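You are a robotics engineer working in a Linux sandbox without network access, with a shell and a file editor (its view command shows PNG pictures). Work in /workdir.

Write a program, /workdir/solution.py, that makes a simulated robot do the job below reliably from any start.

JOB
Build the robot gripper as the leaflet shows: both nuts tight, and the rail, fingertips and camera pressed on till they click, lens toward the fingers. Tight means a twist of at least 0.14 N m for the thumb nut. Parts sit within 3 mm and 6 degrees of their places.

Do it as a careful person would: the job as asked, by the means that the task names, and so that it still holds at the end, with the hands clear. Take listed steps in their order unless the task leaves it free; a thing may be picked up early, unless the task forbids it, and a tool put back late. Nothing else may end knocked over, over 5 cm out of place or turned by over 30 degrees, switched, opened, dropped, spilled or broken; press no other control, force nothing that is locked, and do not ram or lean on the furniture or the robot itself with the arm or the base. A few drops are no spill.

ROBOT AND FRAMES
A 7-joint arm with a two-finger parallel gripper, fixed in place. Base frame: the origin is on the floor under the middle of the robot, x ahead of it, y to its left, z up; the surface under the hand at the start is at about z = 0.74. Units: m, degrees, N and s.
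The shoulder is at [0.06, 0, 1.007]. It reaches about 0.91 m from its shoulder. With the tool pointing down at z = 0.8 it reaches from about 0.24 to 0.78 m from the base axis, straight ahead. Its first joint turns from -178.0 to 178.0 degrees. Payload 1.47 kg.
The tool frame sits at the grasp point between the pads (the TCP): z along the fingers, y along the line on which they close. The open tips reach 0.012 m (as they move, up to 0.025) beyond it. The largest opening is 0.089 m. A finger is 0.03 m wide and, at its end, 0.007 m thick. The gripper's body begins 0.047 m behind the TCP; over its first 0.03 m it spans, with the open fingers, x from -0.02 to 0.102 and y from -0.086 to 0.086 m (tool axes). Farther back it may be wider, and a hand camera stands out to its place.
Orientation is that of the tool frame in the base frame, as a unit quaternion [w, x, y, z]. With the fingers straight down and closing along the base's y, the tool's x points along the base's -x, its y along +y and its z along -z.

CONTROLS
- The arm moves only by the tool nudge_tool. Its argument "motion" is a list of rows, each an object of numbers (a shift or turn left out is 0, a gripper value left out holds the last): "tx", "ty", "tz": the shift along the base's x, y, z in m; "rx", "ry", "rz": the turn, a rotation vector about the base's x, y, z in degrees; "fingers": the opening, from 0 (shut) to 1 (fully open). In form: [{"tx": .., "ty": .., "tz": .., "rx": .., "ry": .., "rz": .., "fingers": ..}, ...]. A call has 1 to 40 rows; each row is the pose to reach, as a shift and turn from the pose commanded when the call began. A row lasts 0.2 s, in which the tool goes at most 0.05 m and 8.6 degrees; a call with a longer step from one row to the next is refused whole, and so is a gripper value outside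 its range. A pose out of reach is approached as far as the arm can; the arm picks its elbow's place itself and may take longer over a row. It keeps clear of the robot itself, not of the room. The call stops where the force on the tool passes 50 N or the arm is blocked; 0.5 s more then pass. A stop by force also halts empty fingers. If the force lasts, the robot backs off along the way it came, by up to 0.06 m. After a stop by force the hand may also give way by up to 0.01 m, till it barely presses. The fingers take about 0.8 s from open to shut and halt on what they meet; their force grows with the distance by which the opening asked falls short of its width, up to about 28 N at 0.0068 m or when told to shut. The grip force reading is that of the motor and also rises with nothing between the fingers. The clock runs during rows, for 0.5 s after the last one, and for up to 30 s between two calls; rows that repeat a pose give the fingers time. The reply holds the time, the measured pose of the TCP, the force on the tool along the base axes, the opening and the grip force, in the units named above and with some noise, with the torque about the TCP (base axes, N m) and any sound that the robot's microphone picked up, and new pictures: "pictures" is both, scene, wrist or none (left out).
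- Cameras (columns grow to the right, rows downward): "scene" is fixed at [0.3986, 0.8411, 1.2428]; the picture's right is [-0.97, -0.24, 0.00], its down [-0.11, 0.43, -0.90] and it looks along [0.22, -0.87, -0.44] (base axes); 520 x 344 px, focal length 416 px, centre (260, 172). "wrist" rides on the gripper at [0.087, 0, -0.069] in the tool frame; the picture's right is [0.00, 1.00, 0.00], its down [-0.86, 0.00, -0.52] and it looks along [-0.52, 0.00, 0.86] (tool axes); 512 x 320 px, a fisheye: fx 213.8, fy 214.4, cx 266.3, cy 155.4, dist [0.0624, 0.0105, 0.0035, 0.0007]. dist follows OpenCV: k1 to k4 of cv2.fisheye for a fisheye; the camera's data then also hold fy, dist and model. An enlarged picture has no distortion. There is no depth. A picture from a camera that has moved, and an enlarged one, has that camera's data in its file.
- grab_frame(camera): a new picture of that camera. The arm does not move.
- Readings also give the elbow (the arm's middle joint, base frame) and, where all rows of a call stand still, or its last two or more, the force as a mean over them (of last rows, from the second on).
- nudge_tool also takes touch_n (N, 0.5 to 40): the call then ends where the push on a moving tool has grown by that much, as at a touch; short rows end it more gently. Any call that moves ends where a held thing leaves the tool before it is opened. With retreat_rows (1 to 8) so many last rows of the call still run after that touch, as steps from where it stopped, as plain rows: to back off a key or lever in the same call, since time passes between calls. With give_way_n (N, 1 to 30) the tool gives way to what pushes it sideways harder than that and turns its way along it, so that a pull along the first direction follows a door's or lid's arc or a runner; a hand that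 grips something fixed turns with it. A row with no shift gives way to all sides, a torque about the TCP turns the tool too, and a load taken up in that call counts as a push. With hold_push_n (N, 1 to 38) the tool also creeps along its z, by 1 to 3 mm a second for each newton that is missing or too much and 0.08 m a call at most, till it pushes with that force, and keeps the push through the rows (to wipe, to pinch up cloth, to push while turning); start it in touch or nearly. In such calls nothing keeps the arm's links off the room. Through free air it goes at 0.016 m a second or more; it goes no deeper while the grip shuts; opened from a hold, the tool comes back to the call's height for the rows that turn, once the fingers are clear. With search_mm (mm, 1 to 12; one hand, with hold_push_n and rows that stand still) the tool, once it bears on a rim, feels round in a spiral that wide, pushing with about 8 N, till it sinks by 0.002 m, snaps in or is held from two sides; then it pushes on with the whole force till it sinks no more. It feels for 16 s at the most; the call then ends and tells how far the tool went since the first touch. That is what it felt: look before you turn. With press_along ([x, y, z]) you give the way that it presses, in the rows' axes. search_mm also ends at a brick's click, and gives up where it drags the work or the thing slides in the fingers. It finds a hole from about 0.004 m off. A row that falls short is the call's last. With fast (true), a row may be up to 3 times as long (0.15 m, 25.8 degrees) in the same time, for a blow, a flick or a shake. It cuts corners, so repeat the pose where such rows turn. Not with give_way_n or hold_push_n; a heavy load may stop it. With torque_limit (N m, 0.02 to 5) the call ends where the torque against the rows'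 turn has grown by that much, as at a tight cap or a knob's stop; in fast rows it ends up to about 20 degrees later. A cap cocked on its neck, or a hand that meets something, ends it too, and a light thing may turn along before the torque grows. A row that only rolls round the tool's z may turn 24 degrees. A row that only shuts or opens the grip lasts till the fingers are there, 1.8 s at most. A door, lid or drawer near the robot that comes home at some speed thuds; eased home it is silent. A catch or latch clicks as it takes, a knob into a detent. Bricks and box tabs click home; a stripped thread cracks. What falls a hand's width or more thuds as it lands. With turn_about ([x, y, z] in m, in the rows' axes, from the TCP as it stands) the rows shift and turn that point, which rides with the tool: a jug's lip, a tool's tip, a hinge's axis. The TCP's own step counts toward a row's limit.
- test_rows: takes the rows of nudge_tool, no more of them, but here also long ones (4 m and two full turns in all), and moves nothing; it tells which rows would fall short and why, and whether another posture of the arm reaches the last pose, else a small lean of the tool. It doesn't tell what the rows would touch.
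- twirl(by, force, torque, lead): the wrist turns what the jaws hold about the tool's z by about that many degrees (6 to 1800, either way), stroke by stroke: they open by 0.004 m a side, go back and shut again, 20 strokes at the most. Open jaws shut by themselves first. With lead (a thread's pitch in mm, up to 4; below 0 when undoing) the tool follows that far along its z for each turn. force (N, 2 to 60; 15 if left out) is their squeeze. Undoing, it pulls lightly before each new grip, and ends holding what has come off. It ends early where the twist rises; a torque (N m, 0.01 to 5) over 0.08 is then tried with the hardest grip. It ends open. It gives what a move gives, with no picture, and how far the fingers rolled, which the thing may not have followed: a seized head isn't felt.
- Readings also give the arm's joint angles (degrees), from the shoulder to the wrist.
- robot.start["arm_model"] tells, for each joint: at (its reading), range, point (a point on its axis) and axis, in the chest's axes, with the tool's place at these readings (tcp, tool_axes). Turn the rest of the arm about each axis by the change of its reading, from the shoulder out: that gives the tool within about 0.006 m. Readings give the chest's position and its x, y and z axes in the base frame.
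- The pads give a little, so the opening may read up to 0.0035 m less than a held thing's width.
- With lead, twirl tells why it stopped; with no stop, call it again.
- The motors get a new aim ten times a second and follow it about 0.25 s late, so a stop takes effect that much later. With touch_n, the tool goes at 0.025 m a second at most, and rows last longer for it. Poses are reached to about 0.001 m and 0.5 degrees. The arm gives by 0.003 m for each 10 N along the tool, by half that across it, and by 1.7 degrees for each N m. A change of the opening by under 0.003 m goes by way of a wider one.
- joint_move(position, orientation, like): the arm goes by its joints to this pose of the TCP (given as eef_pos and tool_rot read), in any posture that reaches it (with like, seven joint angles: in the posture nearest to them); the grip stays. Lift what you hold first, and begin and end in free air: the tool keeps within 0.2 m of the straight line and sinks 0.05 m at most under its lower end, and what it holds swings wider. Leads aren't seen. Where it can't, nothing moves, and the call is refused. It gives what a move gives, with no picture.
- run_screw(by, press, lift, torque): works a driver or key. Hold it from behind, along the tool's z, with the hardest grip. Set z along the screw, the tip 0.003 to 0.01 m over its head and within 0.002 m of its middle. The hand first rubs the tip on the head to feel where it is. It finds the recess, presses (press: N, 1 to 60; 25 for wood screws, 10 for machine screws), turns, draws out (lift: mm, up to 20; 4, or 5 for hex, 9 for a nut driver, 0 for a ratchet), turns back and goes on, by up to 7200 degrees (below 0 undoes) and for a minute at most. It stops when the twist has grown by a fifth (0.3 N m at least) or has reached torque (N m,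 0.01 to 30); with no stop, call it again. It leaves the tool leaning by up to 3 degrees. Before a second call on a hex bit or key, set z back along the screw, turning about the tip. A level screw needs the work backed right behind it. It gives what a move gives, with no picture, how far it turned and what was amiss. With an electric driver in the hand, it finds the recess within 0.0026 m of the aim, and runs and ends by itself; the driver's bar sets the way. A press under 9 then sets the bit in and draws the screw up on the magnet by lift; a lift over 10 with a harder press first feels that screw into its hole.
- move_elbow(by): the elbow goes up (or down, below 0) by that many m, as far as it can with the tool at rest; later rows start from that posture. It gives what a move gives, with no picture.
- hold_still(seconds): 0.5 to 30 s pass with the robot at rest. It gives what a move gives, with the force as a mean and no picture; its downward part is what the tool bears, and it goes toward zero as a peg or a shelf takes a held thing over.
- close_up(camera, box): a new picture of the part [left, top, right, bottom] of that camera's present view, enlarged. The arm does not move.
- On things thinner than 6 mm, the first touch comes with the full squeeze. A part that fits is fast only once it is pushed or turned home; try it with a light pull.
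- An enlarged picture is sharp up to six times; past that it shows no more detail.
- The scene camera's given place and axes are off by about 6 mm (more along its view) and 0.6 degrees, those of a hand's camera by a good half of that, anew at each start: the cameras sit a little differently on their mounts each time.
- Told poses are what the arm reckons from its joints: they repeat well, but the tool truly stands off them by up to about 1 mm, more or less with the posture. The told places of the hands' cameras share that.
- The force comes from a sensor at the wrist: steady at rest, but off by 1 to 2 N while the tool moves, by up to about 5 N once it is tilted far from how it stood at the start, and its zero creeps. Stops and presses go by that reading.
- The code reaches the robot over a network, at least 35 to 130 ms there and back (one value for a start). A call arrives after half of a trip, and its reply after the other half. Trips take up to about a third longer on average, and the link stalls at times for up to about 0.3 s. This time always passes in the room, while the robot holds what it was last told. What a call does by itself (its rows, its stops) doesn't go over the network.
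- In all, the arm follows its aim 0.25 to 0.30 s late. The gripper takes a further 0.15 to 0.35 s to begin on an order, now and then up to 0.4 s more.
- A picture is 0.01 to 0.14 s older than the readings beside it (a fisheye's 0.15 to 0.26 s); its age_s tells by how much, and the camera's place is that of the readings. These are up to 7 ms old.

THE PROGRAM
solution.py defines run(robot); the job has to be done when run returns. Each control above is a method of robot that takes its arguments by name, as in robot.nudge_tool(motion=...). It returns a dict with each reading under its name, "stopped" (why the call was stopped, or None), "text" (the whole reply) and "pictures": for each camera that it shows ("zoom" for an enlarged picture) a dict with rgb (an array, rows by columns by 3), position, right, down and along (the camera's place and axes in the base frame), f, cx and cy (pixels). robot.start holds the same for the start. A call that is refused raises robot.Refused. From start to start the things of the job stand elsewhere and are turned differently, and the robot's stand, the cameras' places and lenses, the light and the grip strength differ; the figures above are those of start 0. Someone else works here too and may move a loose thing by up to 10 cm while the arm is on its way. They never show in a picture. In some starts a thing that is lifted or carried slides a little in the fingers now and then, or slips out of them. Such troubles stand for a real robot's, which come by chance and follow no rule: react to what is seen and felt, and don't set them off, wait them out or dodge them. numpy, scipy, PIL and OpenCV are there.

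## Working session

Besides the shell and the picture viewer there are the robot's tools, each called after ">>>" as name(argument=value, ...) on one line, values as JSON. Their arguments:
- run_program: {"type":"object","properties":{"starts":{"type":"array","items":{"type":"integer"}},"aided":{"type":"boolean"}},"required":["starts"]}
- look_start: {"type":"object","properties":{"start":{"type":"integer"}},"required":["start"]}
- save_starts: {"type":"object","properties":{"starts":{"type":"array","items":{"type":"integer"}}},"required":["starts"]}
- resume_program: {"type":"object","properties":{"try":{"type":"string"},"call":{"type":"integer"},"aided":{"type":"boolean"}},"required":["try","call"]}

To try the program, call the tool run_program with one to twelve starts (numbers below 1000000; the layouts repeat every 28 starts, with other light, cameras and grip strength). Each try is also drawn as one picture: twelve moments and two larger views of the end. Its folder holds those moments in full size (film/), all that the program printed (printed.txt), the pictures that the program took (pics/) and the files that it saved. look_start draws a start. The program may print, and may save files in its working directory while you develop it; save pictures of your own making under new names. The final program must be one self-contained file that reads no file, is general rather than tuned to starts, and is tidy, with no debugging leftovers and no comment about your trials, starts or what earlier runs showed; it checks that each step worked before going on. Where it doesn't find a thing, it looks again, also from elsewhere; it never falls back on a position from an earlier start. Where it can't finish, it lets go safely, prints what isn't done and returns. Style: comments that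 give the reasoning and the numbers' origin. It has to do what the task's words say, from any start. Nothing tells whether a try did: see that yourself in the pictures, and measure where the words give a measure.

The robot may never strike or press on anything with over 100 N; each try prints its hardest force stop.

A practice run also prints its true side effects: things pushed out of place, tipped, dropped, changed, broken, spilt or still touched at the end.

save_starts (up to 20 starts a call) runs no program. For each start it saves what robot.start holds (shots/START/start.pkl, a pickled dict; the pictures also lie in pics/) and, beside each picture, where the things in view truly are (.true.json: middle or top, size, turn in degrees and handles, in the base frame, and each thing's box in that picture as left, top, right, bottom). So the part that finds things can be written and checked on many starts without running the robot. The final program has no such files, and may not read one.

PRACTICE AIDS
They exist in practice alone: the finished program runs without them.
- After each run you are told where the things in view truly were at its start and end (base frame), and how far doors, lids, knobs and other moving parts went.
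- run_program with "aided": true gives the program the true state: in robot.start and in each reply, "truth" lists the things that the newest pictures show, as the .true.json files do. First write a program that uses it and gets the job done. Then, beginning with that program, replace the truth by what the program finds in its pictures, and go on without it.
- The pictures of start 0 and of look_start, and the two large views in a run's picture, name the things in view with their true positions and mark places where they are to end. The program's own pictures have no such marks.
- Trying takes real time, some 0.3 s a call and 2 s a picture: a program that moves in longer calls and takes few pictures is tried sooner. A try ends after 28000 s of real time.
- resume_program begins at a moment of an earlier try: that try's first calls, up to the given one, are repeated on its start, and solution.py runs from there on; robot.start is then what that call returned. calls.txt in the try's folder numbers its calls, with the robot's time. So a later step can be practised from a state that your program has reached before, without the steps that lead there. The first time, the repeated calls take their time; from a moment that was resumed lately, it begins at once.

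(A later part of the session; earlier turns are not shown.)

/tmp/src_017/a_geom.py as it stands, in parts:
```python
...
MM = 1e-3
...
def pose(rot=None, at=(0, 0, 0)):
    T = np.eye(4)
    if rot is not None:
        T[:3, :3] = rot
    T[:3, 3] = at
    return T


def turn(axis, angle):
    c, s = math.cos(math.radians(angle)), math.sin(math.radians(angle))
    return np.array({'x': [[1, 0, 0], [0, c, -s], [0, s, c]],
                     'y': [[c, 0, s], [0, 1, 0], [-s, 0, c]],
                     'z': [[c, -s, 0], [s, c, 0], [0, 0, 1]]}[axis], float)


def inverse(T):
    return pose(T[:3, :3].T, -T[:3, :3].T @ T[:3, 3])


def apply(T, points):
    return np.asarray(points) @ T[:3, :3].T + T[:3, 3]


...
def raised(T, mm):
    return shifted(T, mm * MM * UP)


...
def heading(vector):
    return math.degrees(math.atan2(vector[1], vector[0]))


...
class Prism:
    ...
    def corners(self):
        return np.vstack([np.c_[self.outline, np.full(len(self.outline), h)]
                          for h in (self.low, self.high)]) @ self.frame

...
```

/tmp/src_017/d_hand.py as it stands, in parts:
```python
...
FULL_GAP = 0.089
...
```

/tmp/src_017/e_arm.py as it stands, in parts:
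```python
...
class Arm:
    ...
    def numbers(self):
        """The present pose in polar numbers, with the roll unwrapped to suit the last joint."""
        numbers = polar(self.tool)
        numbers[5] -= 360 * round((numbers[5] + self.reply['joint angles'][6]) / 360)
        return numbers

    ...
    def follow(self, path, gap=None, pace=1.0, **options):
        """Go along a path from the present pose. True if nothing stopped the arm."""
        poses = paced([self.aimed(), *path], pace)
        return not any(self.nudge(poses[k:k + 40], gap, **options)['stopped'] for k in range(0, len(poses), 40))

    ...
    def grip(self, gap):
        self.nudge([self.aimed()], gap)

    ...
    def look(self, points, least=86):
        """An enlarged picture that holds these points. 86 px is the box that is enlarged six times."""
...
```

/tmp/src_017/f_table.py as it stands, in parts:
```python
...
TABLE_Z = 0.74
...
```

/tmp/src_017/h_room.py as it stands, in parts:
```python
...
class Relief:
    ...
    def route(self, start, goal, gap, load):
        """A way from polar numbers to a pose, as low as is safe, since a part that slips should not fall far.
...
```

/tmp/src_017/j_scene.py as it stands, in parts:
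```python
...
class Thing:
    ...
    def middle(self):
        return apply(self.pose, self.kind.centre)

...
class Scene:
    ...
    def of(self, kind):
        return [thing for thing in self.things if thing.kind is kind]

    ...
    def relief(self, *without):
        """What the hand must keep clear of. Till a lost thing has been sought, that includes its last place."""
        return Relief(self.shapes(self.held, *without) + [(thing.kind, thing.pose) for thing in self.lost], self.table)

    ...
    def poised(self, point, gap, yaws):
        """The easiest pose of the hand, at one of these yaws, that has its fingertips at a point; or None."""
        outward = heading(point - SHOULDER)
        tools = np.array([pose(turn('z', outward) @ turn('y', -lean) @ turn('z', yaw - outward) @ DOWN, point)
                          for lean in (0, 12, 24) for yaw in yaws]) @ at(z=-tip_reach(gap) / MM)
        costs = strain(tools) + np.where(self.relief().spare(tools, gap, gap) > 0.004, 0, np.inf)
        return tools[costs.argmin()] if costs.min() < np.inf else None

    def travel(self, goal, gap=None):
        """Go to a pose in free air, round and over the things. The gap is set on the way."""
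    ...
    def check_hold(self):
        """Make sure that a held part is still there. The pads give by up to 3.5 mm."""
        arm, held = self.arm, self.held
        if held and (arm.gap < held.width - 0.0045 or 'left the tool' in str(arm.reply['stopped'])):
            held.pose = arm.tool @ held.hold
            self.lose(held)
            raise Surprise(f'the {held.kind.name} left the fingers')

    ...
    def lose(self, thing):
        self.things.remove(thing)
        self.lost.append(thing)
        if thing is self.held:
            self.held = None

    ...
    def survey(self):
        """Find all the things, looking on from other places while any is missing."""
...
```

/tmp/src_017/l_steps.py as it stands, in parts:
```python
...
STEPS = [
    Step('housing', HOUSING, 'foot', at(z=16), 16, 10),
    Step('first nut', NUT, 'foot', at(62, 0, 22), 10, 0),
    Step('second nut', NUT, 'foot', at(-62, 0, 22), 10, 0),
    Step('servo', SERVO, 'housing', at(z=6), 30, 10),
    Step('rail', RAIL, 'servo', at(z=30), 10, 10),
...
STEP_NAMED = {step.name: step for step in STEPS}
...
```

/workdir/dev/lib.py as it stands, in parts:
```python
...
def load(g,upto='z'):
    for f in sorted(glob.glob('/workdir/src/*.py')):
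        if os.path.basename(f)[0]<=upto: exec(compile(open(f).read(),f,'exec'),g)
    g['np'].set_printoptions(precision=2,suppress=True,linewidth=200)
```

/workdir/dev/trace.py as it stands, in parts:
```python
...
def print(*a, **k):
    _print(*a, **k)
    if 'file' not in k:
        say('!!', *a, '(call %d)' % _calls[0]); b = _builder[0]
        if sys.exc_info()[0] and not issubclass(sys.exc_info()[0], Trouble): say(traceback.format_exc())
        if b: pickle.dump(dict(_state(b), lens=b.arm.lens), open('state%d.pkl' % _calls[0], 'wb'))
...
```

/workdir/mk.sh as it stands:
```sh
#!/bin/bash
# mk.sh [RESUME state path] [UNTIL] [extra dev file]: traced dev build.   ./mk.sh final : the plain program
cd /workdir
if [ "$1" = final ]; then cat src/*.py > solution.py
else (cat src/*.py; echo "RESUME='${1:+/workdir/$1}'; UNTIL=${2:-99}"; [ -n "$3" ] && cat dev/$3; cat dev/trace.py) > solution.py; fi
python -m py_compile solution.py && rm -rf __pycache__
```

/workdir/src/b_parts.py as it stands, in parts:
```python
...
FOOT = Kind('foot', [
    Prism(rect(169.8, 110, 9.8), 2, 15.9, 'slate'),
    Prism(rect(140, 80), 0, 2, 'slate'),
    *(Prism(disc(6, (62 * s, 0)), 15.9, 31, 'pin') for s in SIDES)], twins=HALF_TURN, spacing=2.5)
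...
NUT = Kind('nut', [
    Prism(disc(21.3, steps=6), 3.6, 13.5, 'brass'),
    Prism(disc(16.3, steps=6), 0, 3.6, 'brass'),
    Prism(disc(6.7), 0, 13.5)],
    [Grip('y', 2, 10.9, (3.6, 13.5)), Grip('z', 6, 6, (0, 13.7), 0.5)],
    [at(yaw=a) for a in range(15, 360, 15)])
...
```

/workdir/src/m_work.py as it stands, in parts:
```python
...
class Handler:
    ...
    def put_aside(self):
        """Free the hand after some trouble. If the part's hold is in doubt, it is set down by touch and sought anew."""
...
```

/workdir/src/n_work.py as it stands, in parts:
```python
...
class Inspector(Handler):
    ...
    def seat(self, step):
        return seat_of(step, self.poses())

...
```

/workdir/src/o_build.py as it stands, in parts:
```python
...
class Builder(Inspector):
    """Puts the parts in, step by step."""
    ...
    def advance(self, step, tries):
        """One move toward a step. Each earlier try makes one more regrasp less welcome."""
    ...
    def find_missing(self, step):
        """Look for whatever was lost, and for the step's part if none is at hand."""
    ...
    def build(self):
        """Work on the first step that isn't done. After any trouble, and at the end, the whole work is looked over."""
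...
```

```bash
cd /workdir && cat src/i_grasp.py src/k_plan.py
```

```text
# ---------------------------------------------------------------------------
# Grasps: which hold serves both where a part lies and where it is to go
# ---------------------------------------------------------------------------

# The fingers stand this much wider than a part while they go round it.
PLAY = 0.009
# Leaning further than this, the wrist would come down to the things on the table.
MOST_LEAN = 56
# From this far back along the fingers (mm) the camera sees a part past the fingertips.
HOVER = 55


def struck(boxes, points, places):
    """For each of the places, whether the boxes (mm), shifted there, hold any of the points."""
    hit = np.zeros(len(places), bool)
    for low, high in np.moveaxis(np.array(boxes) * MM, -1, 1) if len(places) else ():
        near = points[((points > low + places.min(0)) & (points < high + places.max(0))).all(1)] - places[:, None]
        hit |= ((near > low) & (near < high)).all(-1).any(-1)
    return hit


class Grasps:
    """All the ways to hold a kind: the tool's pose in the part's frame, the width held, and a cost."""

    def __init__(self, kind):
        rows = [row for grip in kind.grips for row in self.of_grip(kind, grip)]
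        self.tools, self.widths, self.costs = (np.concatenate(column) for column in zip(*rows))

    @staticmethod
    def of_grip(kind, grip):
        width, face = round(grip.size[1], 4), grip.size[0] * grip.size[2]
        share = (np.arange(14) + 0.5) / 14 - 0.5
        patch = np.array([(u * grip.size[0], 0, v * grip.size[2]) for u in share for v in share])
        depth, side = np.array(list(itertools.product([*range(5, 12), *range(12, 38, 2)], (0, 6, -6, 12, -12)))).T * MM
        # The hand keeps 1 to 2 mm from the part, but for the pads' faces, which are meant to touch.
        fingers, rest = swept_boxes(width + 3.5 * MM, min(width + PLAY, FULL_GAP))
        boxes = [np.add(box, ((-1.2, 1.2), (-1, 1), (0, 2))) for box in fingers + rest]
        points = apply(inverse(grip.frame), kind.points)
        for angle, flip in itertools.product(range(0, 360, 5), (0, 180)):
            rot = turn('y', angle) @ turn('z', flip)
            x, _, z = (patch @ rot).T
            tip = depth - np.abs(rot[:, 2]) @ (grip.size * (0.5, 0, 0.5))
            # A pad is 29 mm wide and 42 mm long, and its corners are round.
            ahead = tip[:, None] - 0.8 * MM - z
            aside = 14.5 * MM - np.abs(x - side[:, None])
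            held = (ahead > 0) & (ahead < 42 * MM) & (aside > 0) & (ahead + aside > 2.5 * MM)
            area = held.mean(1) * face
            keep = np.flatnonzero(area > min(18e-6, 0.4 * face))
            places = np.c_[side, 0 * side, tip - tip_reach(width)][keep]
            tools = np.tile(grip.frame @ pose(rot), (len(keep), 1, 1))
            tools[:, :3, 3] += places @ (grip.frame[:3, :3] @ rot).T
            free = ~struck(boxes, points @ rot, places)
            middle = apply(grip.frame, held @ patch / np.maximum(1, held.sum(1))[:, None])
            lever = np.linalg.norm(middle - kind.weight_at, axis=1)
            cost = grip.cost + 2.5 * (1 - np.minimum(1, area / min(face, 300e-6))) ** 2 + 8 * lever + 40 * np.abs(side)
            yield tools[free], np.full(free.sum(), width), (cost + 5 * depth)[keep][free]


grasps_of = functools.cache(Grasps)


def lean_of(tools):
    return np.degrees(np.arccos(np.clip(-tools[..., 2, 2], -1, 1)))


def strain(tools):
    """What these poses cost the arm; infinite where it can't take them, or can't hover behind them."""
    _, radius, _, _, _, roll = np.moveaxis(polar(tools), -1, 0)
    lean, reach = lean_of(tools), np.minimum(spare_reach(tools), spare_reach(tools @ at(z=-HOVER)) + 0.002)
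    tucked = np.linalg.norm((wrist_of(tools) - SHOULDER)[..., :2], axis=-1)
    cost = (lean / 25) ** 2 + 0.02 * lean + (roll / 130) ** 4 + (roll / 250) ** 2
    cost += 40 * np.maximum(0, 0.03 - reach) + 15 * np.maximum(0, 0.22 - tucked)
    # The last joint turns 175 degrees either way; a sideways lean uses some of that.
    return np.where((reach > 0.006) & (tucked > 0.13) & (radius > 0.2) & (np.abs(roll) < 168 - 0.5 * lean), cost, np.inf)


def upright_ways(kind, places, lean):
    """For each place of a part and each grasp, whether the hand leans no further, and sideways by 37 degrees at most."""
    ups = places[:, 2, :3] @ grasps_of(kind).tools[:, :3, :3]
    return ((np.abs(ups[..., 1]) < 0.6) & (ups[..., 2] <= 1e-3 - math.cos(math.radians(lean)))).T


def lying_ways(kind, rest):
    """The cost of each grasp of a part that lies on an empty table, wherever that is."""
    grasps = grasps_of(kind)
    costs = np.full(len(grasps.costs), np.inf)
    for place in rest @ np.array(kind.twins):
        for width in np.unique(grasps.widths):
            index = np.flatnonzero(upright_ways(kind, place[None], MOST_LEAN)[0] & (grasps.widths == width))
            tools = place @ grasps.tools[index]
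            fingers, body = (box_points(boxes, 200) @ tools[:, 2, :3].T + tools[:, 2, 3]
                             for boxes in swept_boxes(width, min(width + PLAY, FULL_GAP)))
            free = (fingers.min(0) > 1.3 * MM) & (body.min(0) > 7 * MM)
            costs[index[free]] = np.minimum(costs[index[free]], (lean_of(tools[free]) / 25) ** 2)
    return costs


lying_ways_of = functools.cache(lambda kind: [lying_ways(kind, rest) for rest in kind.rests])


class Stance:
    """What each grasp costs with the part in a given pose. Clearance is tested only when asked for."""

    def __init__(self, kind, T, relief, lean=MOST_LEAN, only=None, skews=(0,)):
        self.grasps, self.relief = grasps_of(kind), relief
        # A skewed grasp comes at the part turned about the vertical; the closing pads swing it round.
        middle = apply(T, kind.centre)
        self.places = np.array([twisted(T @ twin, np.radians([0, 0, 0, 0, 0, skew]), middle)
                                for skew in skews for twin in kind.twins])
        self.skews = np.repeat(np.abs(skews), len(kind.twins))
        self.play = PLAY + 2 * kind.radius * np.sin(np.radians(self.skews))
        ways = upright_ways(kind, self.places, lean)
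        place, grasp = np.nonzero(ways if only is None else ways & only)
        self.costs = np.full(ways.shape, np.inf)
        tools = self.places[place] @ self.grasps.tools[grasp]
        # A first, cheap test: the fingertips' corners must be above the table.
        tips = np.array([tip_reach(width) for width in np.unique(self.grasps.widths)])
        tips = tips[np.searchsorted(np.unique(self.grasps.widths), self.grasps.widths[grasp])]
        lowest = tools[:, 2, 3] + tips * tools[:, 2, 2] - 0.016 * np.abs(tools[:, 2, 0]) - self.floor(T, kind)
        keep = (lowest > 1.2 * MM) & (self.grasps.widths[grasp] + self.play[place] < FULL_GAP + 0.004)
        if keep.any():
            self.costs[place[keep], grasp[keep]] = strain(tools[keep]) + 0.1 * self.skews[place[keep]]
        self.tested = np.zeros(len(self.grasps.costs), bool)
        self.level = min(self.floor(T, kind) - TABLE_Z, 0.002)

    @staticmethod
    def floor(T, kind):
        return apply(T, kind.corners)[:, 2].min()

    def place(self, grasp):
        return self.places[self.costs[:, grasp].argmin()]

    def tool(self, grasp):
        return self.place(grasp) @ self.grasps.tools[grasp]

    def opening(self, grasp):
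        return min(FULL_GAP, self.grasps.widths[grasp] + self.play[self.costs[:, grasp].argmin()])

    def test(self, index):
        """Test the hand's clearance in these grasps, at the part and where it hovers before it."""
        index = index[~self.tested[index]]
        self.tested[index] = True
        place, grasp = np.nonzero(np.isfinite(self.costs[:, index]))
        grasp = index[grasp]
        openings = np.c_[self.grasps.widths[grasp], np.minimum(FULL_GAP, self.grasps.widths[grasp] + self.play[place])]
        for pair in np.unique(openings, axis=0):
            alike_rows = np.flatnonzero((openings == pair).all(1))
            for rows in np.array_split(alike_rows, 1 + len(alike_rows) // 300):
                tools = self.places[place[rows]] @ self.grasps.tools[grasp[rows]]
                # The relief's table is the nominal one; the part's own underside tells the true height.
                tools[:, 2, 3] -= self.level * (self.level < 0.002)
                spare = np.minimum(self.relief.spare(tools, *pair), self.relief.spare(tools @ at(z=-HOVER - 3), *pair))
                self.costs[place[rows], grasp[rows]] += np.where(spare > 0.9 * MM, 0, np.inf)


def best_grasps(stances, extra=0.0, limit=math.inf):
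    """The cheapest grasp under the limit that serves in all the stances, and its cost; both as lists of one or none."""
    base = stances[0].grasps.costs + extra
    for batch in itertools.count(1):
        total = base + sum(stance.costs.min(0) for stance in stances)
        order = np.flatnonzero(total < limit)
        order = order[np.argsort(total[order])]
        tested = np.logical_and.reduce([stance.tested[order] for stance in stances])
        if tested[:1].all():
            return order[:1], total[order[:1]]
        for stance in stances:
            stance.test(order[~tested][:min(20 * batch, 300)])


# ---------------------------------------------------------------------------
# Planning a part's way to its seat: at once, or set down for a better hold
# ---------------------------------------------------------------------------

# What it costs to set a part down and take it anew, in the units of the grasps' costs.
REGRASP = 3.0

# The post and the finger barely stand, so they are stood against the foot's side. These are their poses before a
# wall that runs along x, with the side to which they would fall turned to it.
BRACED = {POST: at(y=-6), FINGER: at(y=-7, yaw=-90)}

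# The tool's pose and opening at the part, the part's pose in the tool frame, and the width held. The part goes to a
# stop on the table, where brace may point to a wall; or else to its seat, where it arrives in the like turn twin.
Move = collections.namedtuple('Move', 'cost thing tool opening hold width stop brace twin')
# The shut fingers' pose behind a part, and the pull that brings it nearer.
Drag = collections.namedtuple('Drag', 'cost thing tool pull')


def move_of(cost, thing, here, grasp, stop=None, brace=None, twin=None):
    return Move(cost, thing, here.tool(grasp), here.opening(grasp), inverse(here.grasps.tools[grasp]),
                here.grasps.widths[grasp], stop, brace, twin)


def is_braced(kind, rest):
    return kind in BRACED and rest[2, 2] > 0.999


def stop_costs(kind):
    """The cost of setting a part down in each of its rests; one that topples easily costs more."""
    return np.array([REGRASP + (1 if is_braced(kind, rest) else (10 / kind.steadiness(rest[:3, :3])) ** 2)
                     for rest in kind.rests])


def onward_costs(kind, seated):
    """For each rest and each grasp: what the way on to the seat costs once the part is lifted from that rest."""
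    lying, own = np.array(lying_ways_of(kind)), grasps_of(kind).costs
    onward = np.tile(seated, (len(lying), 1))
    for _ in range(3):
        through = lying + (stop_costs(kind) + (own + lying + onward).min(1))[:, None]
        onward = np.array([np.minimum(seated, np.delete(through, k, 0).min(0)) for k in range(len(lying))])
    return onward


def free_spots(scene, relief, thing):
    """Bare places for a part, well within reach: roomy ones near its way to the foot first."""
    cells = scene.cells[scene.open_cells() & (scene.table.inside(scene.cells) > thing.kind.radius + 0.03)]
    grid, step = relief.maps[8]
    room = cv2.distanceTransform((grid < TABLE_Z + MM).astype(np.uint8), cv2.DIST_L2, 5) * step * MM
    room = room[tuple(((cells[:, :2] - relief.CORNER) / (step * MM)).astype(int).T)] - thing.kind.radius
    radius = np.linalg.norm((cells - SHOULDER)[:, :2], axis=1)
    way = sum(np.linalg.norm((cells - other.middle)[:, :2], axis=1) for other in (thing, *scene.of(FOOT)))
    cost = way + 12 * np.maximum(0, 0.05 - room) + 5 * np.maximum(0, np.abs(radius - 0.46) - 0.08)
    spots = []
    for k in np.argsort(cost):
        if room[k] > 0.004 and 0.28 < radius[k] < 0.68 and all(math.dist(cells[k], p) > 0.07 for p in spots + scene.blocked):
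            spots.append(cells[k])
    return spots


def stops(kind, rest, spots, foot, relief):
    """Ways to set a part down in a rest, the cheapest first: a further cost, the pose, and the way to its brace."""
    if is_braced(kind, rest) and foot:
        for (yaw, half), x in itertools.product(((0, 55), (90, 84.9), (-90, 84.9), (180, 55)), (0, 20, -20, 40, -40)):
            wall = foot.pose @ at(yaw=yaw) @ at(x, -half)
            T, brace = wall @ BRACED[kind], wall[:3, 1]
            # The part must have room there, and to come in from the front.
            points = apply(T, kind.points)
            if min(relief.above(points - 0.004 * brace, 1), relief.above(points - 0.018 * brace, 8)) > -0.001:
                yield 0, T, brace
    upright = sum(np.allclose(rest[2, :3], (rest @ twin)[2, :3], atol=0.01) for twin in kind.twins)
    for count, spot in enumerate(spots):
        for yaw in np.arange(0, 360 / upright, 30) + heading(spot - SHOULDER):
            yield 0.25 * count + 30 * is_braced(kind, rest), pose(turn('z', yaw), spot) @ rest, None


def staged_moves(scene, relief, thing, here, seated, foot):
    """Moves that set the part down where it can be taken for its seat, or at least nearer to that."""
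    kind, own = thing.kind, here.grasps.costs
    lying, onward = np.array(lying_ways_of(kind)), onward_costs(kind, seated)
    if thing.staged:
        # It lies well within reach already, so to lay it down the same way again must lead straight to its seat.
        onward[np.argmax([max((rest @ twin)[2, :3] @ thing.pose[2, :3] for twin in kind.twins) for rest in kind.rests])] = seated
    hopes = (own + here.costs.min(0) + lying).min(1) + stop_costs(kind) + (own + lying + onward).min(1)
    best, spots = math.inf, free_spots(scene, relief, thing)[:14]
    for k in np.argsort(hopes):
        useful = np.isfinite(lying[k]) & (np.isfinite(here.costs.min(0)) | np.isfinite(onward[k]))
        for extra, T, brace in stops(kind, kind.rests[k], spots, foot, relief):
            if hopes[k] + 1.5 * extra >= best:
                break
            stop, cost = Stance(kind, T, relief, only=useful), stop_costs(kind)[k] + extra
            grasps, costs = best_grasps([here, stop], limit=best - cost)
            if len(grasps):
                _, further = best_grasps([stop], onward[k], limit=best - cost - costs[0])
                if len(further):
                    best = cost + costs[0] + further[0]
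                    yield move_of(best, thing, here, grasps[0], stop.place(grasps[0]), brace)


def stances_of(thing, relief, failed):
    """The ways to take a part where it is: first square to it, then ever more askew. Grasps like failed ones cost more."""
    grasps = grasps_of(thing.kind)
    for skews in ((0,), (12, -12), (24, -24)):
        here = Stance(thing.kind, thing.pose, relief, skews=skews)
        for tool in failed:
            like = ((grasps.tools[:, :3, :3] * tool[:3, :3]).sum((1, 2)) > 2.9)
            here.costs += 2.0 * (like & (np.linalg.norm(grasps.tools[:, :3, 3] - tool[:3, 3], axis=1) < 0.008))
        here.test(np.flatnonzero(np.isfinite(here.costs.min(0))))
        yield here


def can_take(thing, relief):
    return any(len(best_grasps([Stance(thing.kind, thing.pose, relief, skews=(skew,))])[0]) for skew in (0, 12, -12))


def plan_move(scene, thing, seat, lean, haste=0.0, ahead=None):
    """The next move for a part, or None. Haste makes a further stop dearer.

    With ahead, the shapes that will be built before its turn comes, the part is only moved to a stop,
    and one where it won't be in the way of the work.
    """
    kind, relief = thing.kind, scene.relief(thing)
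    later = Relief(scene.shapes(thing) + ahead, scene.table) if ahead else relief
    there = Stance(kind, seat, later, lean)
    there.test(np.flatnonzero(np.isfinite(there.costs.min(0))))
    for here in stances_of(thing, relief, scene.failed[kind]):
        grasps, costs = best_grasps([here, there]) if ahead is None and not here.skews.any() else ([], [])
        moves = [move_of(cost - haste, thing, here, grasp, twin=inverse(seat) @ there.place(grasp))
                 for grasp, cost in zip(grasps, costs)]
        least = (here.grasps.costs + here.costs.min(0)).min() + (there.grasps.costs + there.costs.min(0)).min()
        if not moves or moves[0].cost > least + REGRASP:
            moves += staged_moves(scene, later, thing, here, there.costs.min(0), ahead is None and scene.of(FOOT)[0])
        if moves:
            return min(moves, key=lambda move: move.cost)
    return None


def plan_drag(scene, thing):
    """A pull that brings a part 25 mm or more nearer, with the shut fingers behind it or in its hole; or None."""
    kind, relief = thing.kind, scene.relief(thing)
    weight, body = apply(thing.pose, kind.weight_at), apply(thing.pose, kind.points[::3])
    fingers = box_points([np.add(box, [(-2, 2)] * 3) for box in hand_boxes(0)[0]], 3)
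    corner, radius = np.array([-0.016, 0, tip_reach(0)]), math.dist(weight[:2], SHOULDER[:2])
    marks, drags = np.arange(0, 0.16, 0.003)[:, None], []
    for veer, facing, lean in itertools.product(range(-60, 61, 15), (0, 0.5, 1), (0, 15, 30, 38, 46, 54)):
        outward = heading(weight - SHOULDER)
        pull = -turn('z', outward + veer)[:, 0]
        rot = turn('z', outward + facing * veer) @ turn('y', -lean) @ DOWN
        first = pose(rot, np.r_[weight[:2], TABLE_Z + 0.0025] - rot @ corner)
        for back in marks[:, 0]:
            tool = shifted(first, -back * pull)
            if not kind.occupies(apply(inverse(thing.pose) @ tool, fingers)).any():
                break
        tools = np.array([shifted(tool, way) for way in marks * pull])
        free = np.isfinite(strain(tools)) & (relief.spare(tools, 0, 0) > MM)
        free &= relief.above(body + (marks * pull)[:, None], 8) > -0.002
        if free[0]:
            length = marks[np.argmin(np.r_[free, False]) - 1, 0]
            # With the tool upright the arm reaches 0.72 m from its shoulder; to 0.66 m is near enough.
            gain = radius - max(0.66, math.dist((weight + length * pull)[:2], SHOULDER[:2]))
            if gain > 0.025:
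                length = min(length, 0.015 + (radius - 0.66) / math.cos(math.radians(veer)))
                drags.append(Drag(strain(tool[None])[0] + abs(veer) / 60 - 60 * gain, thing, tool, length * pull))
    return min(drags, key=lambda drag: drag.cost, default=None)


def plan_rest(scene, thing):
    """A place on the table for a part as it is held now: in one of its rests, or else just as it hangs."""
    kind, relief = thing.kind, scene.relief(thing)
    width, found = round(thing.width, 3), []
    rests = [(rest @ twin, cost + (rest is not kind.usual) + 30 * is_braced(kind, rest))
             for rest, cost in zip(kind.rests, stop_costs(kind)) for twin in kind.twins[:4]
             if lean_of(rest @ twin @ inverse(thing.hold)) < MOST_LEAN + 5]
    rests.append((kind.resting(DOWN @ thing.hold[:3, :3]), 25))
    for (count, spot), (rest, cost) in itertools.product(enumerate(free_spots(scene, relief, thing)[:10]), rests):
        places = np.array([pose(turn('z', yaw), spot) @ rest for yaw in range(0, 360, 30)])
        tools = places @ inverse(thing.hold)
        # After a slide the fingers may reach lower than the part, which then has to fall the rest of the way.
        falls = np.maximum(0, -relief.spare(tools, width, width + PLAY))
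        found += zip(strain(tools) + cost + 0.2 * count + 1000 * falls, places)
    cost, place = min(found, key=lambda f: f[0], default=(np.inf, None))
    if cost == np.inf:
        raise Trouble(f'there is no place to set the {kind.name} down')
    return place
```

```bash
cd /workdir && cat src/e_arm.py src/d_hand.py dev/trace.py dev/vlib.py dev/slib.py dev/sum.sh dev/lib.py
```

```text
# ---------------------------------------------------------------------------
# The arm: reach, paths, and the calls that move it
# ---------------------------------------------------------------------------

SHOULDER = np.array([0.06, 0.0, 1.007])
DOWN = np.diag([1.0, -1.0, -1.0])
# From the arm model: the wrist's bend lies 0.247 m behind the TCP and 0.076 m
# aside, the forearm is 0.351 m long, and with the upper arm it spans 0.649 m.
HAND_LENGTH, WRIST_OFFSET, FOREARM, ARM_SPAN = 0.247, 0.076, 0.351, 0.649


def wrist_of(tools):
    """Where the wrist's bend stands for these tool poses, with its offset turned to the shoulder."""
    axis = tools[..., :3, 2]
    back = tools[..., :3, 3] - HAND_LENGTH * axis
    home = SHOULDER - back
    return back + WRIST_OFFSET * unit(home - (home * axis).sum(-1, keepdims=True) * axis)


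def spare_reach(tools):
    """By how much the arm could stretch further; below zero the pose is out of reach."""
    return ARM_SPAN - np.linalg.norm(wrist_of(tools) - SHOULDER, axis=-1)


def polar(tools):
    """Tool poses as bearing, radius, height, lean outward, lean sideways and roll.

    The bearing is about the first joint's angle and the roll about the last one's, negated,
    so a straight line in these numbers keeps both joints within their range.
    """
    x, y, z = np.moveaxis(tools[..., :3, 3] - SHOULDER * (1, 1, 0), -1, 0)
    bearing = np.arctan2(y, x)
    local = Rotation.from_rotvec(-bearing[..., None] * UP).as_matrix() @ tools[..., :3, :3]
    axis = local[..., 2]
    lean = unit(axis[..., :2]) * np.arccos(np.clip(-axis[..., 2:], -1, 1))
    level = Rotation.from_rotvec(np.stack([-lean[..., 1], lean[..., 0], 0 * x], -1)).as_matrix() @ local
    roll = np.arctan2(level[..., 1, 0], level[..., 0, 0])
    return np.stack([np.degrees(bearing), np.hypot(x, y), z,
                     *np.moveaxis(np.degrees(lean), -1, 0), np.degrees(roll)], -1)


def from_polar(numbers):
    bearing, radius, height, outward, sideways, roll = numbers
    lean = Rotation.from_rotvec([sideways, -outward, 0], degrees=True).as_matrix()
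    spin = turn('z', bearing)
    return pose(spin @ lean @ turn('z', roll) @ DOWN, spin @ (radius, 0, height) + SHOULDER * (1, 1, 0))


def between(A, B, share):
    step = np.r_[B[:3, 3] - A[:3, 3], rotvec(B[:3, :3] @ A[:3, :3].T)]
    return twisted(A, step * share, A[:3, 3])


def paced(path, pace):
    """Poses along a path, one for each row, with a soft start and stop; pace 1 is 0.047 m or 8 degrees a row."""
    lengths = [max(np.linalg.norm(B[:3, 3] - A[:3, 3]) / 0.047, angle_between(A, B) / 8.0, 1e-6)
               for A, B in zip(path, path[1:])]
    marks = np.r_[0, np.cumsum(lengths)]
    for count in itertools.count(1):
        k = np.arange(count)
        steps = np.minimum(pace, np.minimum(0.35 * (k + 1), 0.1 + 0.35 * k[::-1]))
        if steps.sum() >= marks[-1]:
            break
    places = np.interp(np.cumsum(steps) / steps.sum() * marks[-1], marks, np.arange(len(path)))
    legs = np.minimum(places.astype(int), len(path) - 2)
    return [between(path[k], path[k + 1], at - k) for k, at in zip(legs, places)]


def fisheye_pixels(picture, local):
    """Pixels of the hand camera's full picture for points in its own frame."""
    aside = np.linalg.norm(local[..., :2], axis=-1, keepdims=True) + 1e-9
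    angle = np.arctan2(aside, local[..., 2:])
    bent = angle * (1 + sum(k * angle ** (2 * n + 2) for n, k in enumerate(picture['dist'])))
    return local[..., :2] / aside * bent * (picture['f'], picture['fy']) + (picture['cx'], picture['cy'])


class Trouble(Exception):
    """Something did not go as planned; the text says what."""


class Surprise(Trouble):
    """A part has slipped, or is not where it was thought to be."""


class Arm:
    """The robot's controls, in terms of tool poses."""

    def __init__(self, robot):
        self.robot, self.lens = robot, robot.start['pictures']['wrist']
        self.mount, self.sounds = NOMINAL_MOUNT, []
        self.note(robot.start)

    def note(self, reply, aim=None):
        w, x, y, z = reply['tool_rot']
        self.reply, self.gap = reply, reply['finger_gap']
        self.tool = pose(Rotation.from_quat([x, y, z, w]).as_matrix(), reply['eef_pos'])
        self.hear(reply)
        # Rows count from the commanded place, which the joints' steps miss by up to 0.7 mm. It isn't told,
        # so it is reckoned along, and taken from the reading after anything but a plain move.
        self.aim = self.tool[:3, 3].copy()
        if aim is not None and not reply['stopped'] and math.dist(aim, self.aim) < 1.5 * MM:
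            self.aim += 0.75 * (aim - self.aim)
        return reply

    def hear(self, reply):
        """A catch snaps as it takes, and pops as it lets go."""
        self.sounds += re.findall('snap|pop', str(reply.get('heard')))

    def call(self, control, aim=None, **arguments):
        try:
            return self.note(getattr(self.robot, control)(**arguments), aim)
        except self.robot.Refused as refusal:
            raise Trouble(f'{control} was refused ({refusal})') from refusal

    def aimed(self):
        return pose(self.tool[:3, :3], self.aim)

    def numbers(self):
        """The present pose in polar numbers, with the roll unwrapped to suit the last joint."""
        numbers = polar(self.tool)
        numbers[5] -= 360 * round((numbers[5] + self.reply['joint angles'][6]) / 360)
        return numbers

    def nudge(self, poses, gap=None, **options):
        rows = []
        for T in poses:
            values = np.r_[T[:3, 3] - self.aim, np.degrees(rotvec(T[:3, :3] @ self.tool[:3, :3].T))]
            rows.append(dict(zip(('tx', 'ty', 'tz', 'rx', 'ry', 'rz'), map(float, values))))
            if gap is not None:
                rows[-1]['fingers'] = float(np.clip(gap / FULL_GAP, 0, 1))
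        return self.call('nudge_tool', poses[-1][:3, 3], motion=rows, **options)

    def follow(self, path, gap=None, pace=1.0, **options):
        """Go along a path from the present pose. True if nothing stopped the arm."""
        poses = paced([self.aimed(), *path], pace)
        return not any(self.nudge(poses[k:k + 40], gap, **options)['stopped'] for k in range(0, len(poses), 40))

    def creep(self, path, touch, step=3.0):
        """Go along a path in rows of step (mm) till the push grows by touch (N). True if it did.

        A stop takes 0.25 s and the arm gives 0.3 mm a newton, so the push overshoots by 4 N for each mm of step.
        """
        return not self.follow(path, pace=step / 47, touch_n=touch)

    def grip(self, gap):
        self.nudge([self.aimed()], gap)

    def feel(self, push, reach):
        """Bear down and feel round in a spiral of this reach (mm) for the way in, then push on (N)."""
        self.nudge([self.aimed()] * 3, hold_push_n=push, press_along=[0, 0, -1], search_mm=reach)

    def raise_elbow(self):
        """Clearances are reckoned with the elbow up, from where it drifts as the third joint shows."""
        if abs(self.reply['joint angles'][2]) > 25:
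            self.call('move_elbow', by=0.2)

    def look(self, points, least=86):
        """An enlarged picture that holds these points. 86 px is the box that is enlarged six times."""
        pixels = fisheye_pixels(self.lens, apply(inverse(self.tool @ self.mount), points))
        height, width = self.lens['rgb'].shape[:2]
        low, high = np.clip([pixels.min(0), pixels.max(0)], 0, (width, height))
        half = min(max(least, *(high - low)), height) / 2
        x, y = np.clip((low + high) / 2, half, (width - half, height - half))
        return self.zoom([x - half, y - half, x + half, y + half])

    def zoom(self, box):
        reply = self.robot.close_up(camera='wrist', box=[int(round(v)) for v in box])
        self.hear(reply)
        view = View(reply['pictures']['zoom'], self.tool[:3, 3], self.mount)
        self.tool = view.tool
        return view


# ---------------------------------------------------------------------------
# The hand: its shape in the tool frame (mm), and the camera's true place on it
# ---------------------------------------------------------------------------

FULL_GAP = 0.089


def tip_reach(gap):
    """How far the fingers end beyond the TCP. They swing on 55 mm links, from 25 mm shut to 12 mm open."""
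    return (math.sqrt(55 ** 2 - (gap / MM / 2 - 9) ** 2) - 29.8) * MM


def hand_boxes(gap):
    """The fingers and the rest of the hand, as two lists of boxes (x, y and z ranges in mm)."""
    g, tip = gap / MM / 2, tip_reach(gap) / MM
    knuckle = 58 + 0.62 * g
    fingers = [((-16, 16), (g, g + 7), (tip - 20, tip)), ((-15, 15), (g, g + 13), (tip - 48, tip - 18))]
    linkage = [((-18, 18), (g + 2, g + 33), (tip - 70, tip - 42)), ((-9, 9), (g + 20, knuckle), (-90, -32 - 0.4 * g))]
    fingers, linkage = ([(x, sorted(np.multiply(y, s)), z) for x, y, z in boxes for s in SIDES]
                        for boxes in (fingers, linkage))
    body = [((-25, 25), (-52, 52), (-80, -47)), ((-38, 38), (-52, 52), (-150, -80)), ((-59, -35), (-25, 25), (-127, -76)),
            ((69, 108), (-15, 15), (-99, -57)), ((35, 75), (-6, 6), (-125, -85)), ((-46, 46), (-62, 62), (-215, -150))]
    return fingers, linkage + body


class Boxes:
    """A shape made of boxes along the axes."""

    def __init__(self, boxes):
        self.low, self.high = np.moveaxis(np.array(boxes, float) * MM, -1, 0)

    def hides(self, points, eye):
        way = (eye - points)[:, None] + 1e-9
        a, b = (self.low - points[:, None]) / way, (self.high - points[:, None]) / way
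        return (np.maximum(np.minimum(a, b).max(-1), 0) < np.minimum(np.maximum(a, b).min(-1), 1)).any(1)


def hand_shadow(gap):
    """What of the hand stands before its own camera, made 1 mm fatter but for the pads' faces."""
    fingers, rest = hand_boxes(gap)
    return Boxes([np.add(box, ((-1, 1), (-0.3, 1) if box[1][0] >= 0 else (-1, 0.3), (0, 0.5)))
                  for box in fingers + rest[:2]] + [rest[4]])


class FingerOutline:
    """The straight stretches of the open fingers' outline, as the hand camera sees them."""
    # From and to, for one finger: x, y from the pad's face, and z from the tip.
    LINES = (((-14.45, 0, -37), (-14.45, 0, -7)), ((-10, 0, -0.87), (10, 0, -0.87)),
             ((15.06, 2.8, -0.85), (15.06, 6.2, -0.85)), ((16.28, 6.81, -15), (16.28, 6.81, -6)))

    def __init__(self, gap):
        ends = np.array(self.LINES) * MM + (0, gap / 2, tip_reach(gap))
        ends = np.vstack([ends * (1, s, 1) for s in SIDES])
        self.points = np.vstack([np.linspace(a, b, 10) for a, b in ends])
        self.tangents = np.repeat(unit(ends[:, 1] - ends[:, 0]), 10, 0)
        self.centre, self.radius = np.zeros(3), gap

    def facing(self, eye):
        return np.ones((2, len(self.points)), bool)

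    def hides(self, points, eye):
        return np.zeros(len(points), bool)


def mount_from_fingers(views, gap):
    """The camera's true place on the tool, and how well the pictures bear it out."""
    for view in views:
        # Black-on-black edges within a finger must not distract from its outline.
        view.log = np.maximum(view.log, np.percentile(view.log, 20) + 0.25)
        view.tool = np.eye(4)
        view.place(NOMINAL_MOUNT)
    fits = [fit(views, [(FingerOutline(gap), np.eye(4))], NOMINAL_MOUNT, (4, 4, 4, 0.6, 0.6, 0.6),
                (reach, reach, 4, 3, 2, 1.5, 1, 0.6, 0.5, 0.5)) for reach in (5, 8, 12)]
    best = max(fits, key=lambda f: f.share)
    return inverse(best.motion) @ NOMINAL_MOUNT, best.share


# ======================= dev tracing (never in the final file) =======================
import pickle, os, json, time, traceback, copyreg, sys
_log = open('trace.txt', 'w', buffering=1)
def say(*a): print(*a, file=_log)
np.set_printoptions(precision=2, suppress=True, linewidth=200)
_calls = [0]; _pics = [0]
class Traced:
    def __init__(self, robot): self._r = robot; self.start = robot.start; self.Refused = robot.Refused; self._last = robot.start
    def __getattr__(self, name):
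        f = getattr(self._r, name)
        def call(**kw):
            try: r = f(**kw)
            except Exception as e: say('REFUSED', name, e); raise
            _calls[0] += 1
            if name in ('close_up', 'grab_frame', 'test_rows'):
                if r.get('heard'): say('  #%d picture heard %s' % (_calls[0], r['heard']))
                return r
            m = kw.get('motion'); o = {k: v for k, v in kw.items() if k != 'motion'}
            what = name if not m else '%dr d%s%s' % (len(m), np.round([m[-1].get(k, 0) * 1e3 for k in ('tx', 'ty', 'tz')], 1), ' f%.2f' % m[-1]['fingers'] if 'fingers' in m[-1] else '')
            extra = {k: v for k, v in r.items() if k not in ('t', 'eef_pos', 'tool_rot', 'ft_force', 'ft_torque', 'finger_gap', 'grip_force', 'joint angles', 'elbow', 'chest position', 'chest axes', 'text', 'pictures', 'stopped', 'truth', 'mean force', 'mean torque') and not k.startswith(('joints allow', 'stopped in'))}
            say('  #%d t%.0f %s %s -> went%s z%.1f F%s gap%.1f%s%s' % (_calls[0], r['t'], what, ' '.join('%s=%s' % kv for kv in o.items() if kv[0] != 'press_along'), np.round((np.array(r['eef_pos']) - self._last['eef_pos']) * 1e3, 1), r['eef_pos'][2] * 1e3,
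                np.round(r['ft_force'], 1), r['finger_gap'] * 1e3, ' STOP ' + str(r['stopped']).split(';')[0].replace('stopped in ','').replace('the force on the tool changed by as much as was asked','touch') if r['stopped'] else '', ' ' + str(extra) if extra else ''))
            if name in ('twirl', 'move_elbow'): say('     j', r['joint angles'], r['ft_torque'])
            self._last = r
            return r
        return call
_zoom = Arm.zoom
_current = [None]
def _flush():
    v = _current[0]
    if v is not None: cv2.imwrite('v%03d.jpg' % v.number, v.drawn, [cv2.IMWRITE_JPEG_QUALITY, 88])
def zoom(self, box):
    _flush()
    class R:
        def close_up(s, **kw):
            s.r = robot.close_up(**kw); return s.r
    robot, r = self.robot, R(); self.robot = r
    try: v = _zoom(self, box)
    finally: self.robot = robot
    pic = r.r['pictures']['zoom']; _pics[0] += 1; v.number = _pics[0]
    v.drawn = (255 * (pic['rgb'][:, :, ::-1] / 255.) ** .7).astype(np.uint8).copy()
    cv2.putText(v.drawn, '%d %s' % (v.number, _stage[0]), (4, 16), 0, .55, (0, 255, 255), 2)
    b = _builder[0]
    pickle.dump(dict(pic=pic, tcp=self.tool[:3, 3].copy(), mount=self.mount, gap=self.gap, stage=_stage[0], state=_state(b)), open('v%03d.pkl' % v.number, 'wb'))
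    _current[0] = v
    return v
Arm.zoom = zoom
_stage = ['survey']; _builder = [None]; _quiet = [0]
def _logged(f, tag):
    def g(views, group, frame, doubt, *rest):
        _quiet[0] += 1
        try: r = f(views, group, frame, doubt, *rest)
        finally: _quiet[0] -= 1
        if not _quiet[0] and len(views) == 1 and hasattr(views[0], 'drawn') and isinstance(group[0][0], Kind):
            v = views[0]; D = inverse(frame) @ r.motion @ frame
            say('  %s v%d %s: share %.2f n%d d%s r%s' % (tag, v.number, group[0][0].name if len(group) == 1 else 'build', r.share, r.borne, np.round(D[:3, 3] * 1e3, 1), np.round(np.degrees(rotvec(D[:3, :3])), 1)))
            pts = apply(r.motion, seen_edges(v, group, r.motion, rest[-1])[0])
            for u in v.project(pts): cv2.circle(v.drawn, tuple((u * 16).astype(int)), 12, ((255, 0, 255) if tag == 'fit' else (255, 255, 0)) if len(group) == 1 else (0, 255, 0), -1, cv2.LINE_AA, 4)
        return r
    return g
fit = _logged(fit, 'fit'); wide_fit = _logged(wide_fit, 'wide')
def _hush(owner, name):
    f = getattr(owner, name) if owner else globals()[name]
    def g(*a, **k):
        _quiet[0] += 1
        try: return f(*a, **k)
        finally: _quiet[0] -= 1
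    setattr(owner, name, g) if owner else globals().__setitem__(name, g)
_hush(Scene, 'detect'); _hush(None, 'merit')
def _state(b):
    s = b.scene
    return dict(things=[dict(vars(t), kind=t.kind.name) for t in s.things], held=s.things.index(s.held) if s.held in s.things else None,
                built={n: s.things.index(t) for n, t in b.built.items()}, table=vars(s.table), green=s.green, mount=b.arm.mount,
                lost=[dict(vars(t), kind=t.kind.name) for t in s.lost], sounds=list(b.arm.sounds), failed={k.name: v for k, v in s.failed.items()})
def _announce(name):
    f = getattr(Builder, name)
    def g(self, *a, **k):
        what = ' '.join(x.name if isinstance(x, Step) else x.kind.name if isinstance(x, Thing) else
                        '%s cost%.1f w%.0f lean%.0f tcp%s' % (x.thing.kind.name, x.cost, x.width * 1e3, lean_of(x.tool), inverse(x.hold)[:3, 3] * 1e3) if isinstance(x, Move) else '%s lean%.0f pull%s' % (x.thing.kind.name, lean_of(x.tool), x.pull * 1e3) if isinstance(x, Drag) else (x[0] if len(x) == 1 else 'all') if isinstance(x, list) else '' for x in a)
        if name == 'advance':
            say('== %s try %d (call %d) cpu %.0f' % (what, a[1], _calls[0], time.process_time())); pickle.dump(dict(_state(self), lens=self.arm.lens), open('state%d.pkl' % _calls[0], 'wb'))
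        else: say(' ' + name, what)
        _stage[0] = name + ' ' + what[:24]
        return f(self, *a, **k)
    setattr(Builder, name, g)
for _n in ('advance', 'take', 'set_down', 'put_in', 'drag', 'make_way', 'put_aside', 'inspect', 'peck', 'finish'): _announce(_n)
_init = Builder.__init__
def _binit(self, robot):
    _builder[0] = self
    if RESUME:
        d = pickle.load(open(RESUME, 'rb')); _calls[0] = int(RESUME.split('state')[-1][:-4])
        self.robot = robot; robot.start = dict(robot.start, pictures=dict(wrist=d['lens']))
        _T = Table.__init__; Table.__init__ = lambda t, p: vars(t).update(d['table'])
        _init(self, robot); s = self.scene
        kinds = {k.name: k for k in [*KIT, LEAFLET]}
        for t in d['things']:
            th = Thing(kinds[t['kind']], t['pose']); vars(th).update(t, kind=th.kind); s.things.append(th)
        self.built = {n: s.things[k] for n, k in d['built'].items()}
        s.green, s.calibrated, self.arm.mount = d['green'], True, d['mount']
        s.survey = lambda: None; s.held = None if d['held'] is None else s.things[d['held']]
        for t in d.get('lost', []):
            th = Thing(kinds[t['kind']], t['pose']); vars(th).update(t, kind=th.kind); s.lost.append(th)
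        self.arm.sounds = d.get('sounds', ['snap'] * sum(t.kind in CLICKING for t in self.built.values()))
        s.failed.update({kinds[k]: v for k, v in d.get('failed', {}).items()})
    else: _init(self, robot)
Builder.__init__ = _binit
_print = print
def print(*a, **k):
    _print(*a, **k)
    if 'file' not in k:
        say('!!', *a, '(call %d)' % _calls[0]); b = _builder[0]
        if sys.exc_info()[0] and not issubclass(sys.exc_info()[0], Trouble): say(traceback.format_exc())
        if b: pickle.dump(dict(_state(b), lens=b.arm.lens), open('state%d.pkl' % _calls[0], 'wb'))
_run = run
def run(robot):
    try: _run(Traced(robot))
    except BaseException: say(traceback.format_exc()); raise
    finally: _flush()
_detect = Scene.detect
def _d(self, scans, any_way):
    before = list(self.things); _detect(self, scans, any_way)
    say('  detect(%d scans): new %s; missing %s' % (len(scans), ['%s r%.2f z%.0f up%s' % (t.kind.name, math.dist(t.middle[:2], SHOULDER[:2]), t.middle[2] * 1e3, np.round(t.pose[2, :3], 1)) for t in self.things if t not in before] if before[2:] else '..', [k.name for k in self.missing()]))
Scene.detect = _d
if UNTIL < 99: Builder.steps_left = lambda self: [step for step in STEPS[:UNTIL] if step.name not in self.built]
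from scenes import *
def vload(run,n):
    d=pickle.load(open((glob.glob(f'/workdir/runs/{run}') or sorted(glob.glob(f'/workdir/runs/{run}*')))[-1]+'/v%03d.pkl'%n,'rb'))
    v=View(d['pic'],d['tcp'],d['mount']); v.gap=d['gap']; v.pic=d['pic']; v.stage=d['stage']; st=d['state']
    th=[]
    for t in st['things']:
        x=Thing(KINDS[t['kind']],t['pose']); vars(x).update(t,kind=x.kind); th.append(x)
    held=th[st['held']] if st['held'] is not None else None
    if held: held.pose=v.tool@held.hold
    v.things,v.held,v.built,v.green=th,held,{n:th[k] for n,k in st['built'].items()},st['green']
    v.hand=(hand_shadow(v.gap),v.tool)
    return v
from vlib import *
class FakeArm:
    gap=FULL_GAP; sounds=[]
def sload(run,n):
    d=pickle.load(open(f'/workdir/runs/{run}/state{n}.pkl','rb'))
    s=Scene.__new__(Scene); s.arm=FakeArm(); s.arm.mount=d['mount']; s.arm.lens=d['lens']; s.table=Table.__new__(Table); vars(s.table).update(d['table'])
    def mk(t):
        x=Thing(KINDS[t['kind']],t['pose']); vars(x).update(t,kind=x.kind); return x
    s.things=[mk(t) for t in d['things']]; s.lost=[mk(t) for t in d['lost']]; s.held=None; s.green=d['green']; s.calibrated=True
    s.blocked,s.failed=[],collections.defaultdict(list); s.cells=np.array(list(itertools.product(np.arange(0, 1.05, 0.02), np.arange(-1, 1, 0.02), [TABLE_Z])))
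    b=Builder.__new__(Builder); b.scene=s; b.arm=s.arm; b.built={n:s.things[k] for n,k in d['built'].items()}; b.given_up=0
    return b
#!/bin/bash
# sum.sh RUN : one block per start with the troubles
for d in /workdir/runs/$1*; do f=$d/trace.txt
echo "## $(basename $d) $(grep -o ' t[0-9]* ' $f | tail -1) calls $(grep -c '^  #' $f) searches $(grep -c search_mm $f) pops $(grep -c "pop" $f) $(grep -o 'cpu [0-9]*' $f | tail -1) last: $(grep '^==' $f | tail -1 | cut -c4-40)"
grep -E '^!!|Error|REFUSED' $f | sed -E 's/ \(call [0-9]+\)//' | uniq -c | sed -E 's/^ +1 //; s/^ +//; s/!! //' | cut -c1-150 | head -${N:-8}; done
import glob,os,pickle,sys,time
os.environ['OMP_NUM_THREADS']='1'
def load(g,upto='z'):
    for f in sorted(glob.glob('/workdir/src/*.py')):
        if os.path.basename(f)[0]<=upto: exec(compile(open(f).read(),f,'exec'),g)
    g['np'].set_printoptions(precision=2,suppress=True,linewidth=200)
```

```bash
cd /workdir
cat > dev/exp_drop.py <<'EOF'


# ---- dev: drop parts over the work and take pictures of them
import pickle as _pk
PLANS = {14: (0, ['housing', 'first nut']), 15: (1, ['first nut', 'second nut', 'servo']), 16: (1, ['servo', 'first nut', 'second nut']),
         17: (4, ['rail', 'crank']), 18: (5, ['crank', 'first slider', 'second slider']), 19: (5, ['first slider', 'crank', 'first link']),
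         20: (6, ['first slider', 'first link', 'second slider']), 21: (8, ['first link', 'second link', 'first finger']),
         22: (8, ['second link', 'first finger', 'post']), 23: (10, ['first finger', 'second finger', 'first fingertip']),
         24: (12, ['first fingertip', 'second fingertip', 'post', 'camera']), 25: (12, ['camera', 'post', 'first fingertip', 'second fingertip'])}
class Dropped(Exception): pass
def round_views(scene, middle, top):
    box = middle * (1, 1, 0) + np.array([(x, y, z) for x in (-0.09, 0.09) for y in (-0.09, 0.09) for z in (TABLE_Z, TABLE_Z + 0.06)])
    for yaw in heading(scene.of(FOOT)[0].pose[:3, 0]) + np.array([90, 0, 180, -90]):
        for height in (90, 130):
            tool = scene.poised(np.r_[middle[:2], top] + turn('z', yaw) @ (35, 0, height) * MM, FULL_GAP, yaw + np.array([-20, 0, 20]))
            if tool is not None:
                scene.travel(tool, FULL_GAP)
                yield scene.arm.look(box, 160)
                break
def run(robot):
    n = min(PLANS, key=lambda k: math.dist(_pk.load(open(f'/workdir/shots/{k}/start.pkl', 'rb'))['eef_pos'], robot.start['eef_pos']))
    until, drops = PLANS[n]; rng = np.random.default_rng(n); print('plan', n, until, drops)
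    b = Builder(robot); scene, arm = b.scene, b.arm
    scene.survey()
    Builder.steps_left = lambda self: [s for s in STEPS[:until] if s.name not in self.built and s.kind is not NUT]
    Builder.fetch_early = lambda self: False
    if until: b.build()
    else: b.find_missing(None)
    def put_in(step, twin):
        held = scene.held
        goal = raised(b.seat(step) @ twin @ inverse(held.hold), step.depth + 9)
        path = scene.relief().route(arm.numbers(), goal, arm.gap, apply(held.hold, held.kind.points[::4]))
        left = rng.uniform(0.008, 0.06)
        k = next(k for k, T in enumerate(path) if math.dist(T[:2, 3], goal[:2, 3]) < left)
        arm.follow(path[:k + 1], None, 0.8); scene.check_hold()
        arm.grip(min(FULL_GAP, arm.gap + 0.02)); held.pose = arm.tool @ held.hold; scene.lose(held)
        arm.follow([raised(arm.tool, 30)], pace=0.5)
        raise Dropped()
    b.put_in = put_in
    for name in drops:
        step = STEP_NAMED[name]
        for t in range(5):
            try:
                if scene.held: b.put_aside()
                b.advance(step, t)
            except Trouble as e: print('trouble', e)
            except Dropped:
                hint = scene.lost[-1]; first = _pics[0] + 1
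                top = max(th.corners[:, 2].max() for th in b.built.values())
                try: list(round_views(scene, hint.middle, top))
                except Trouble as e: print('trouble', e)
                print('DROP', name, first, _pics[0])
                scene.lost = []
                break
EOF
./mk.sh "" "" exp_drop.py && python - <<'EOF'
import pickle
for k in range(14,26): print(k, pickle.load(open(f'/workdir/shots/{k}/start.pkl','rb'))['eef_pos'], end='; ')
EOF
```

```text
14 [0.3161, 0.2938, 1.0268]; 15 [0.4849, 0.2233, 0.9904]; 16 [0.3842, 0.1754, 1.0764]; 17 [0.4015, 0.2026, 1.0774]; 18 [0.4138, 0.3375, 1.0598]; 19 [0.3745, 0.3724, 1.0282]; 20 [0.4132, 0.1022, 1.0225]; 21 [0.4622, -0.0318, 0.996]; 22 [0.3912, 0.1368, 1.0894]; 23 [0.4402, 0.1425, 1.0265]; 24 [0.3314, 0.3185, 1.0502]; 25 [0.4708, -0.0049, 1.0331]; 
```

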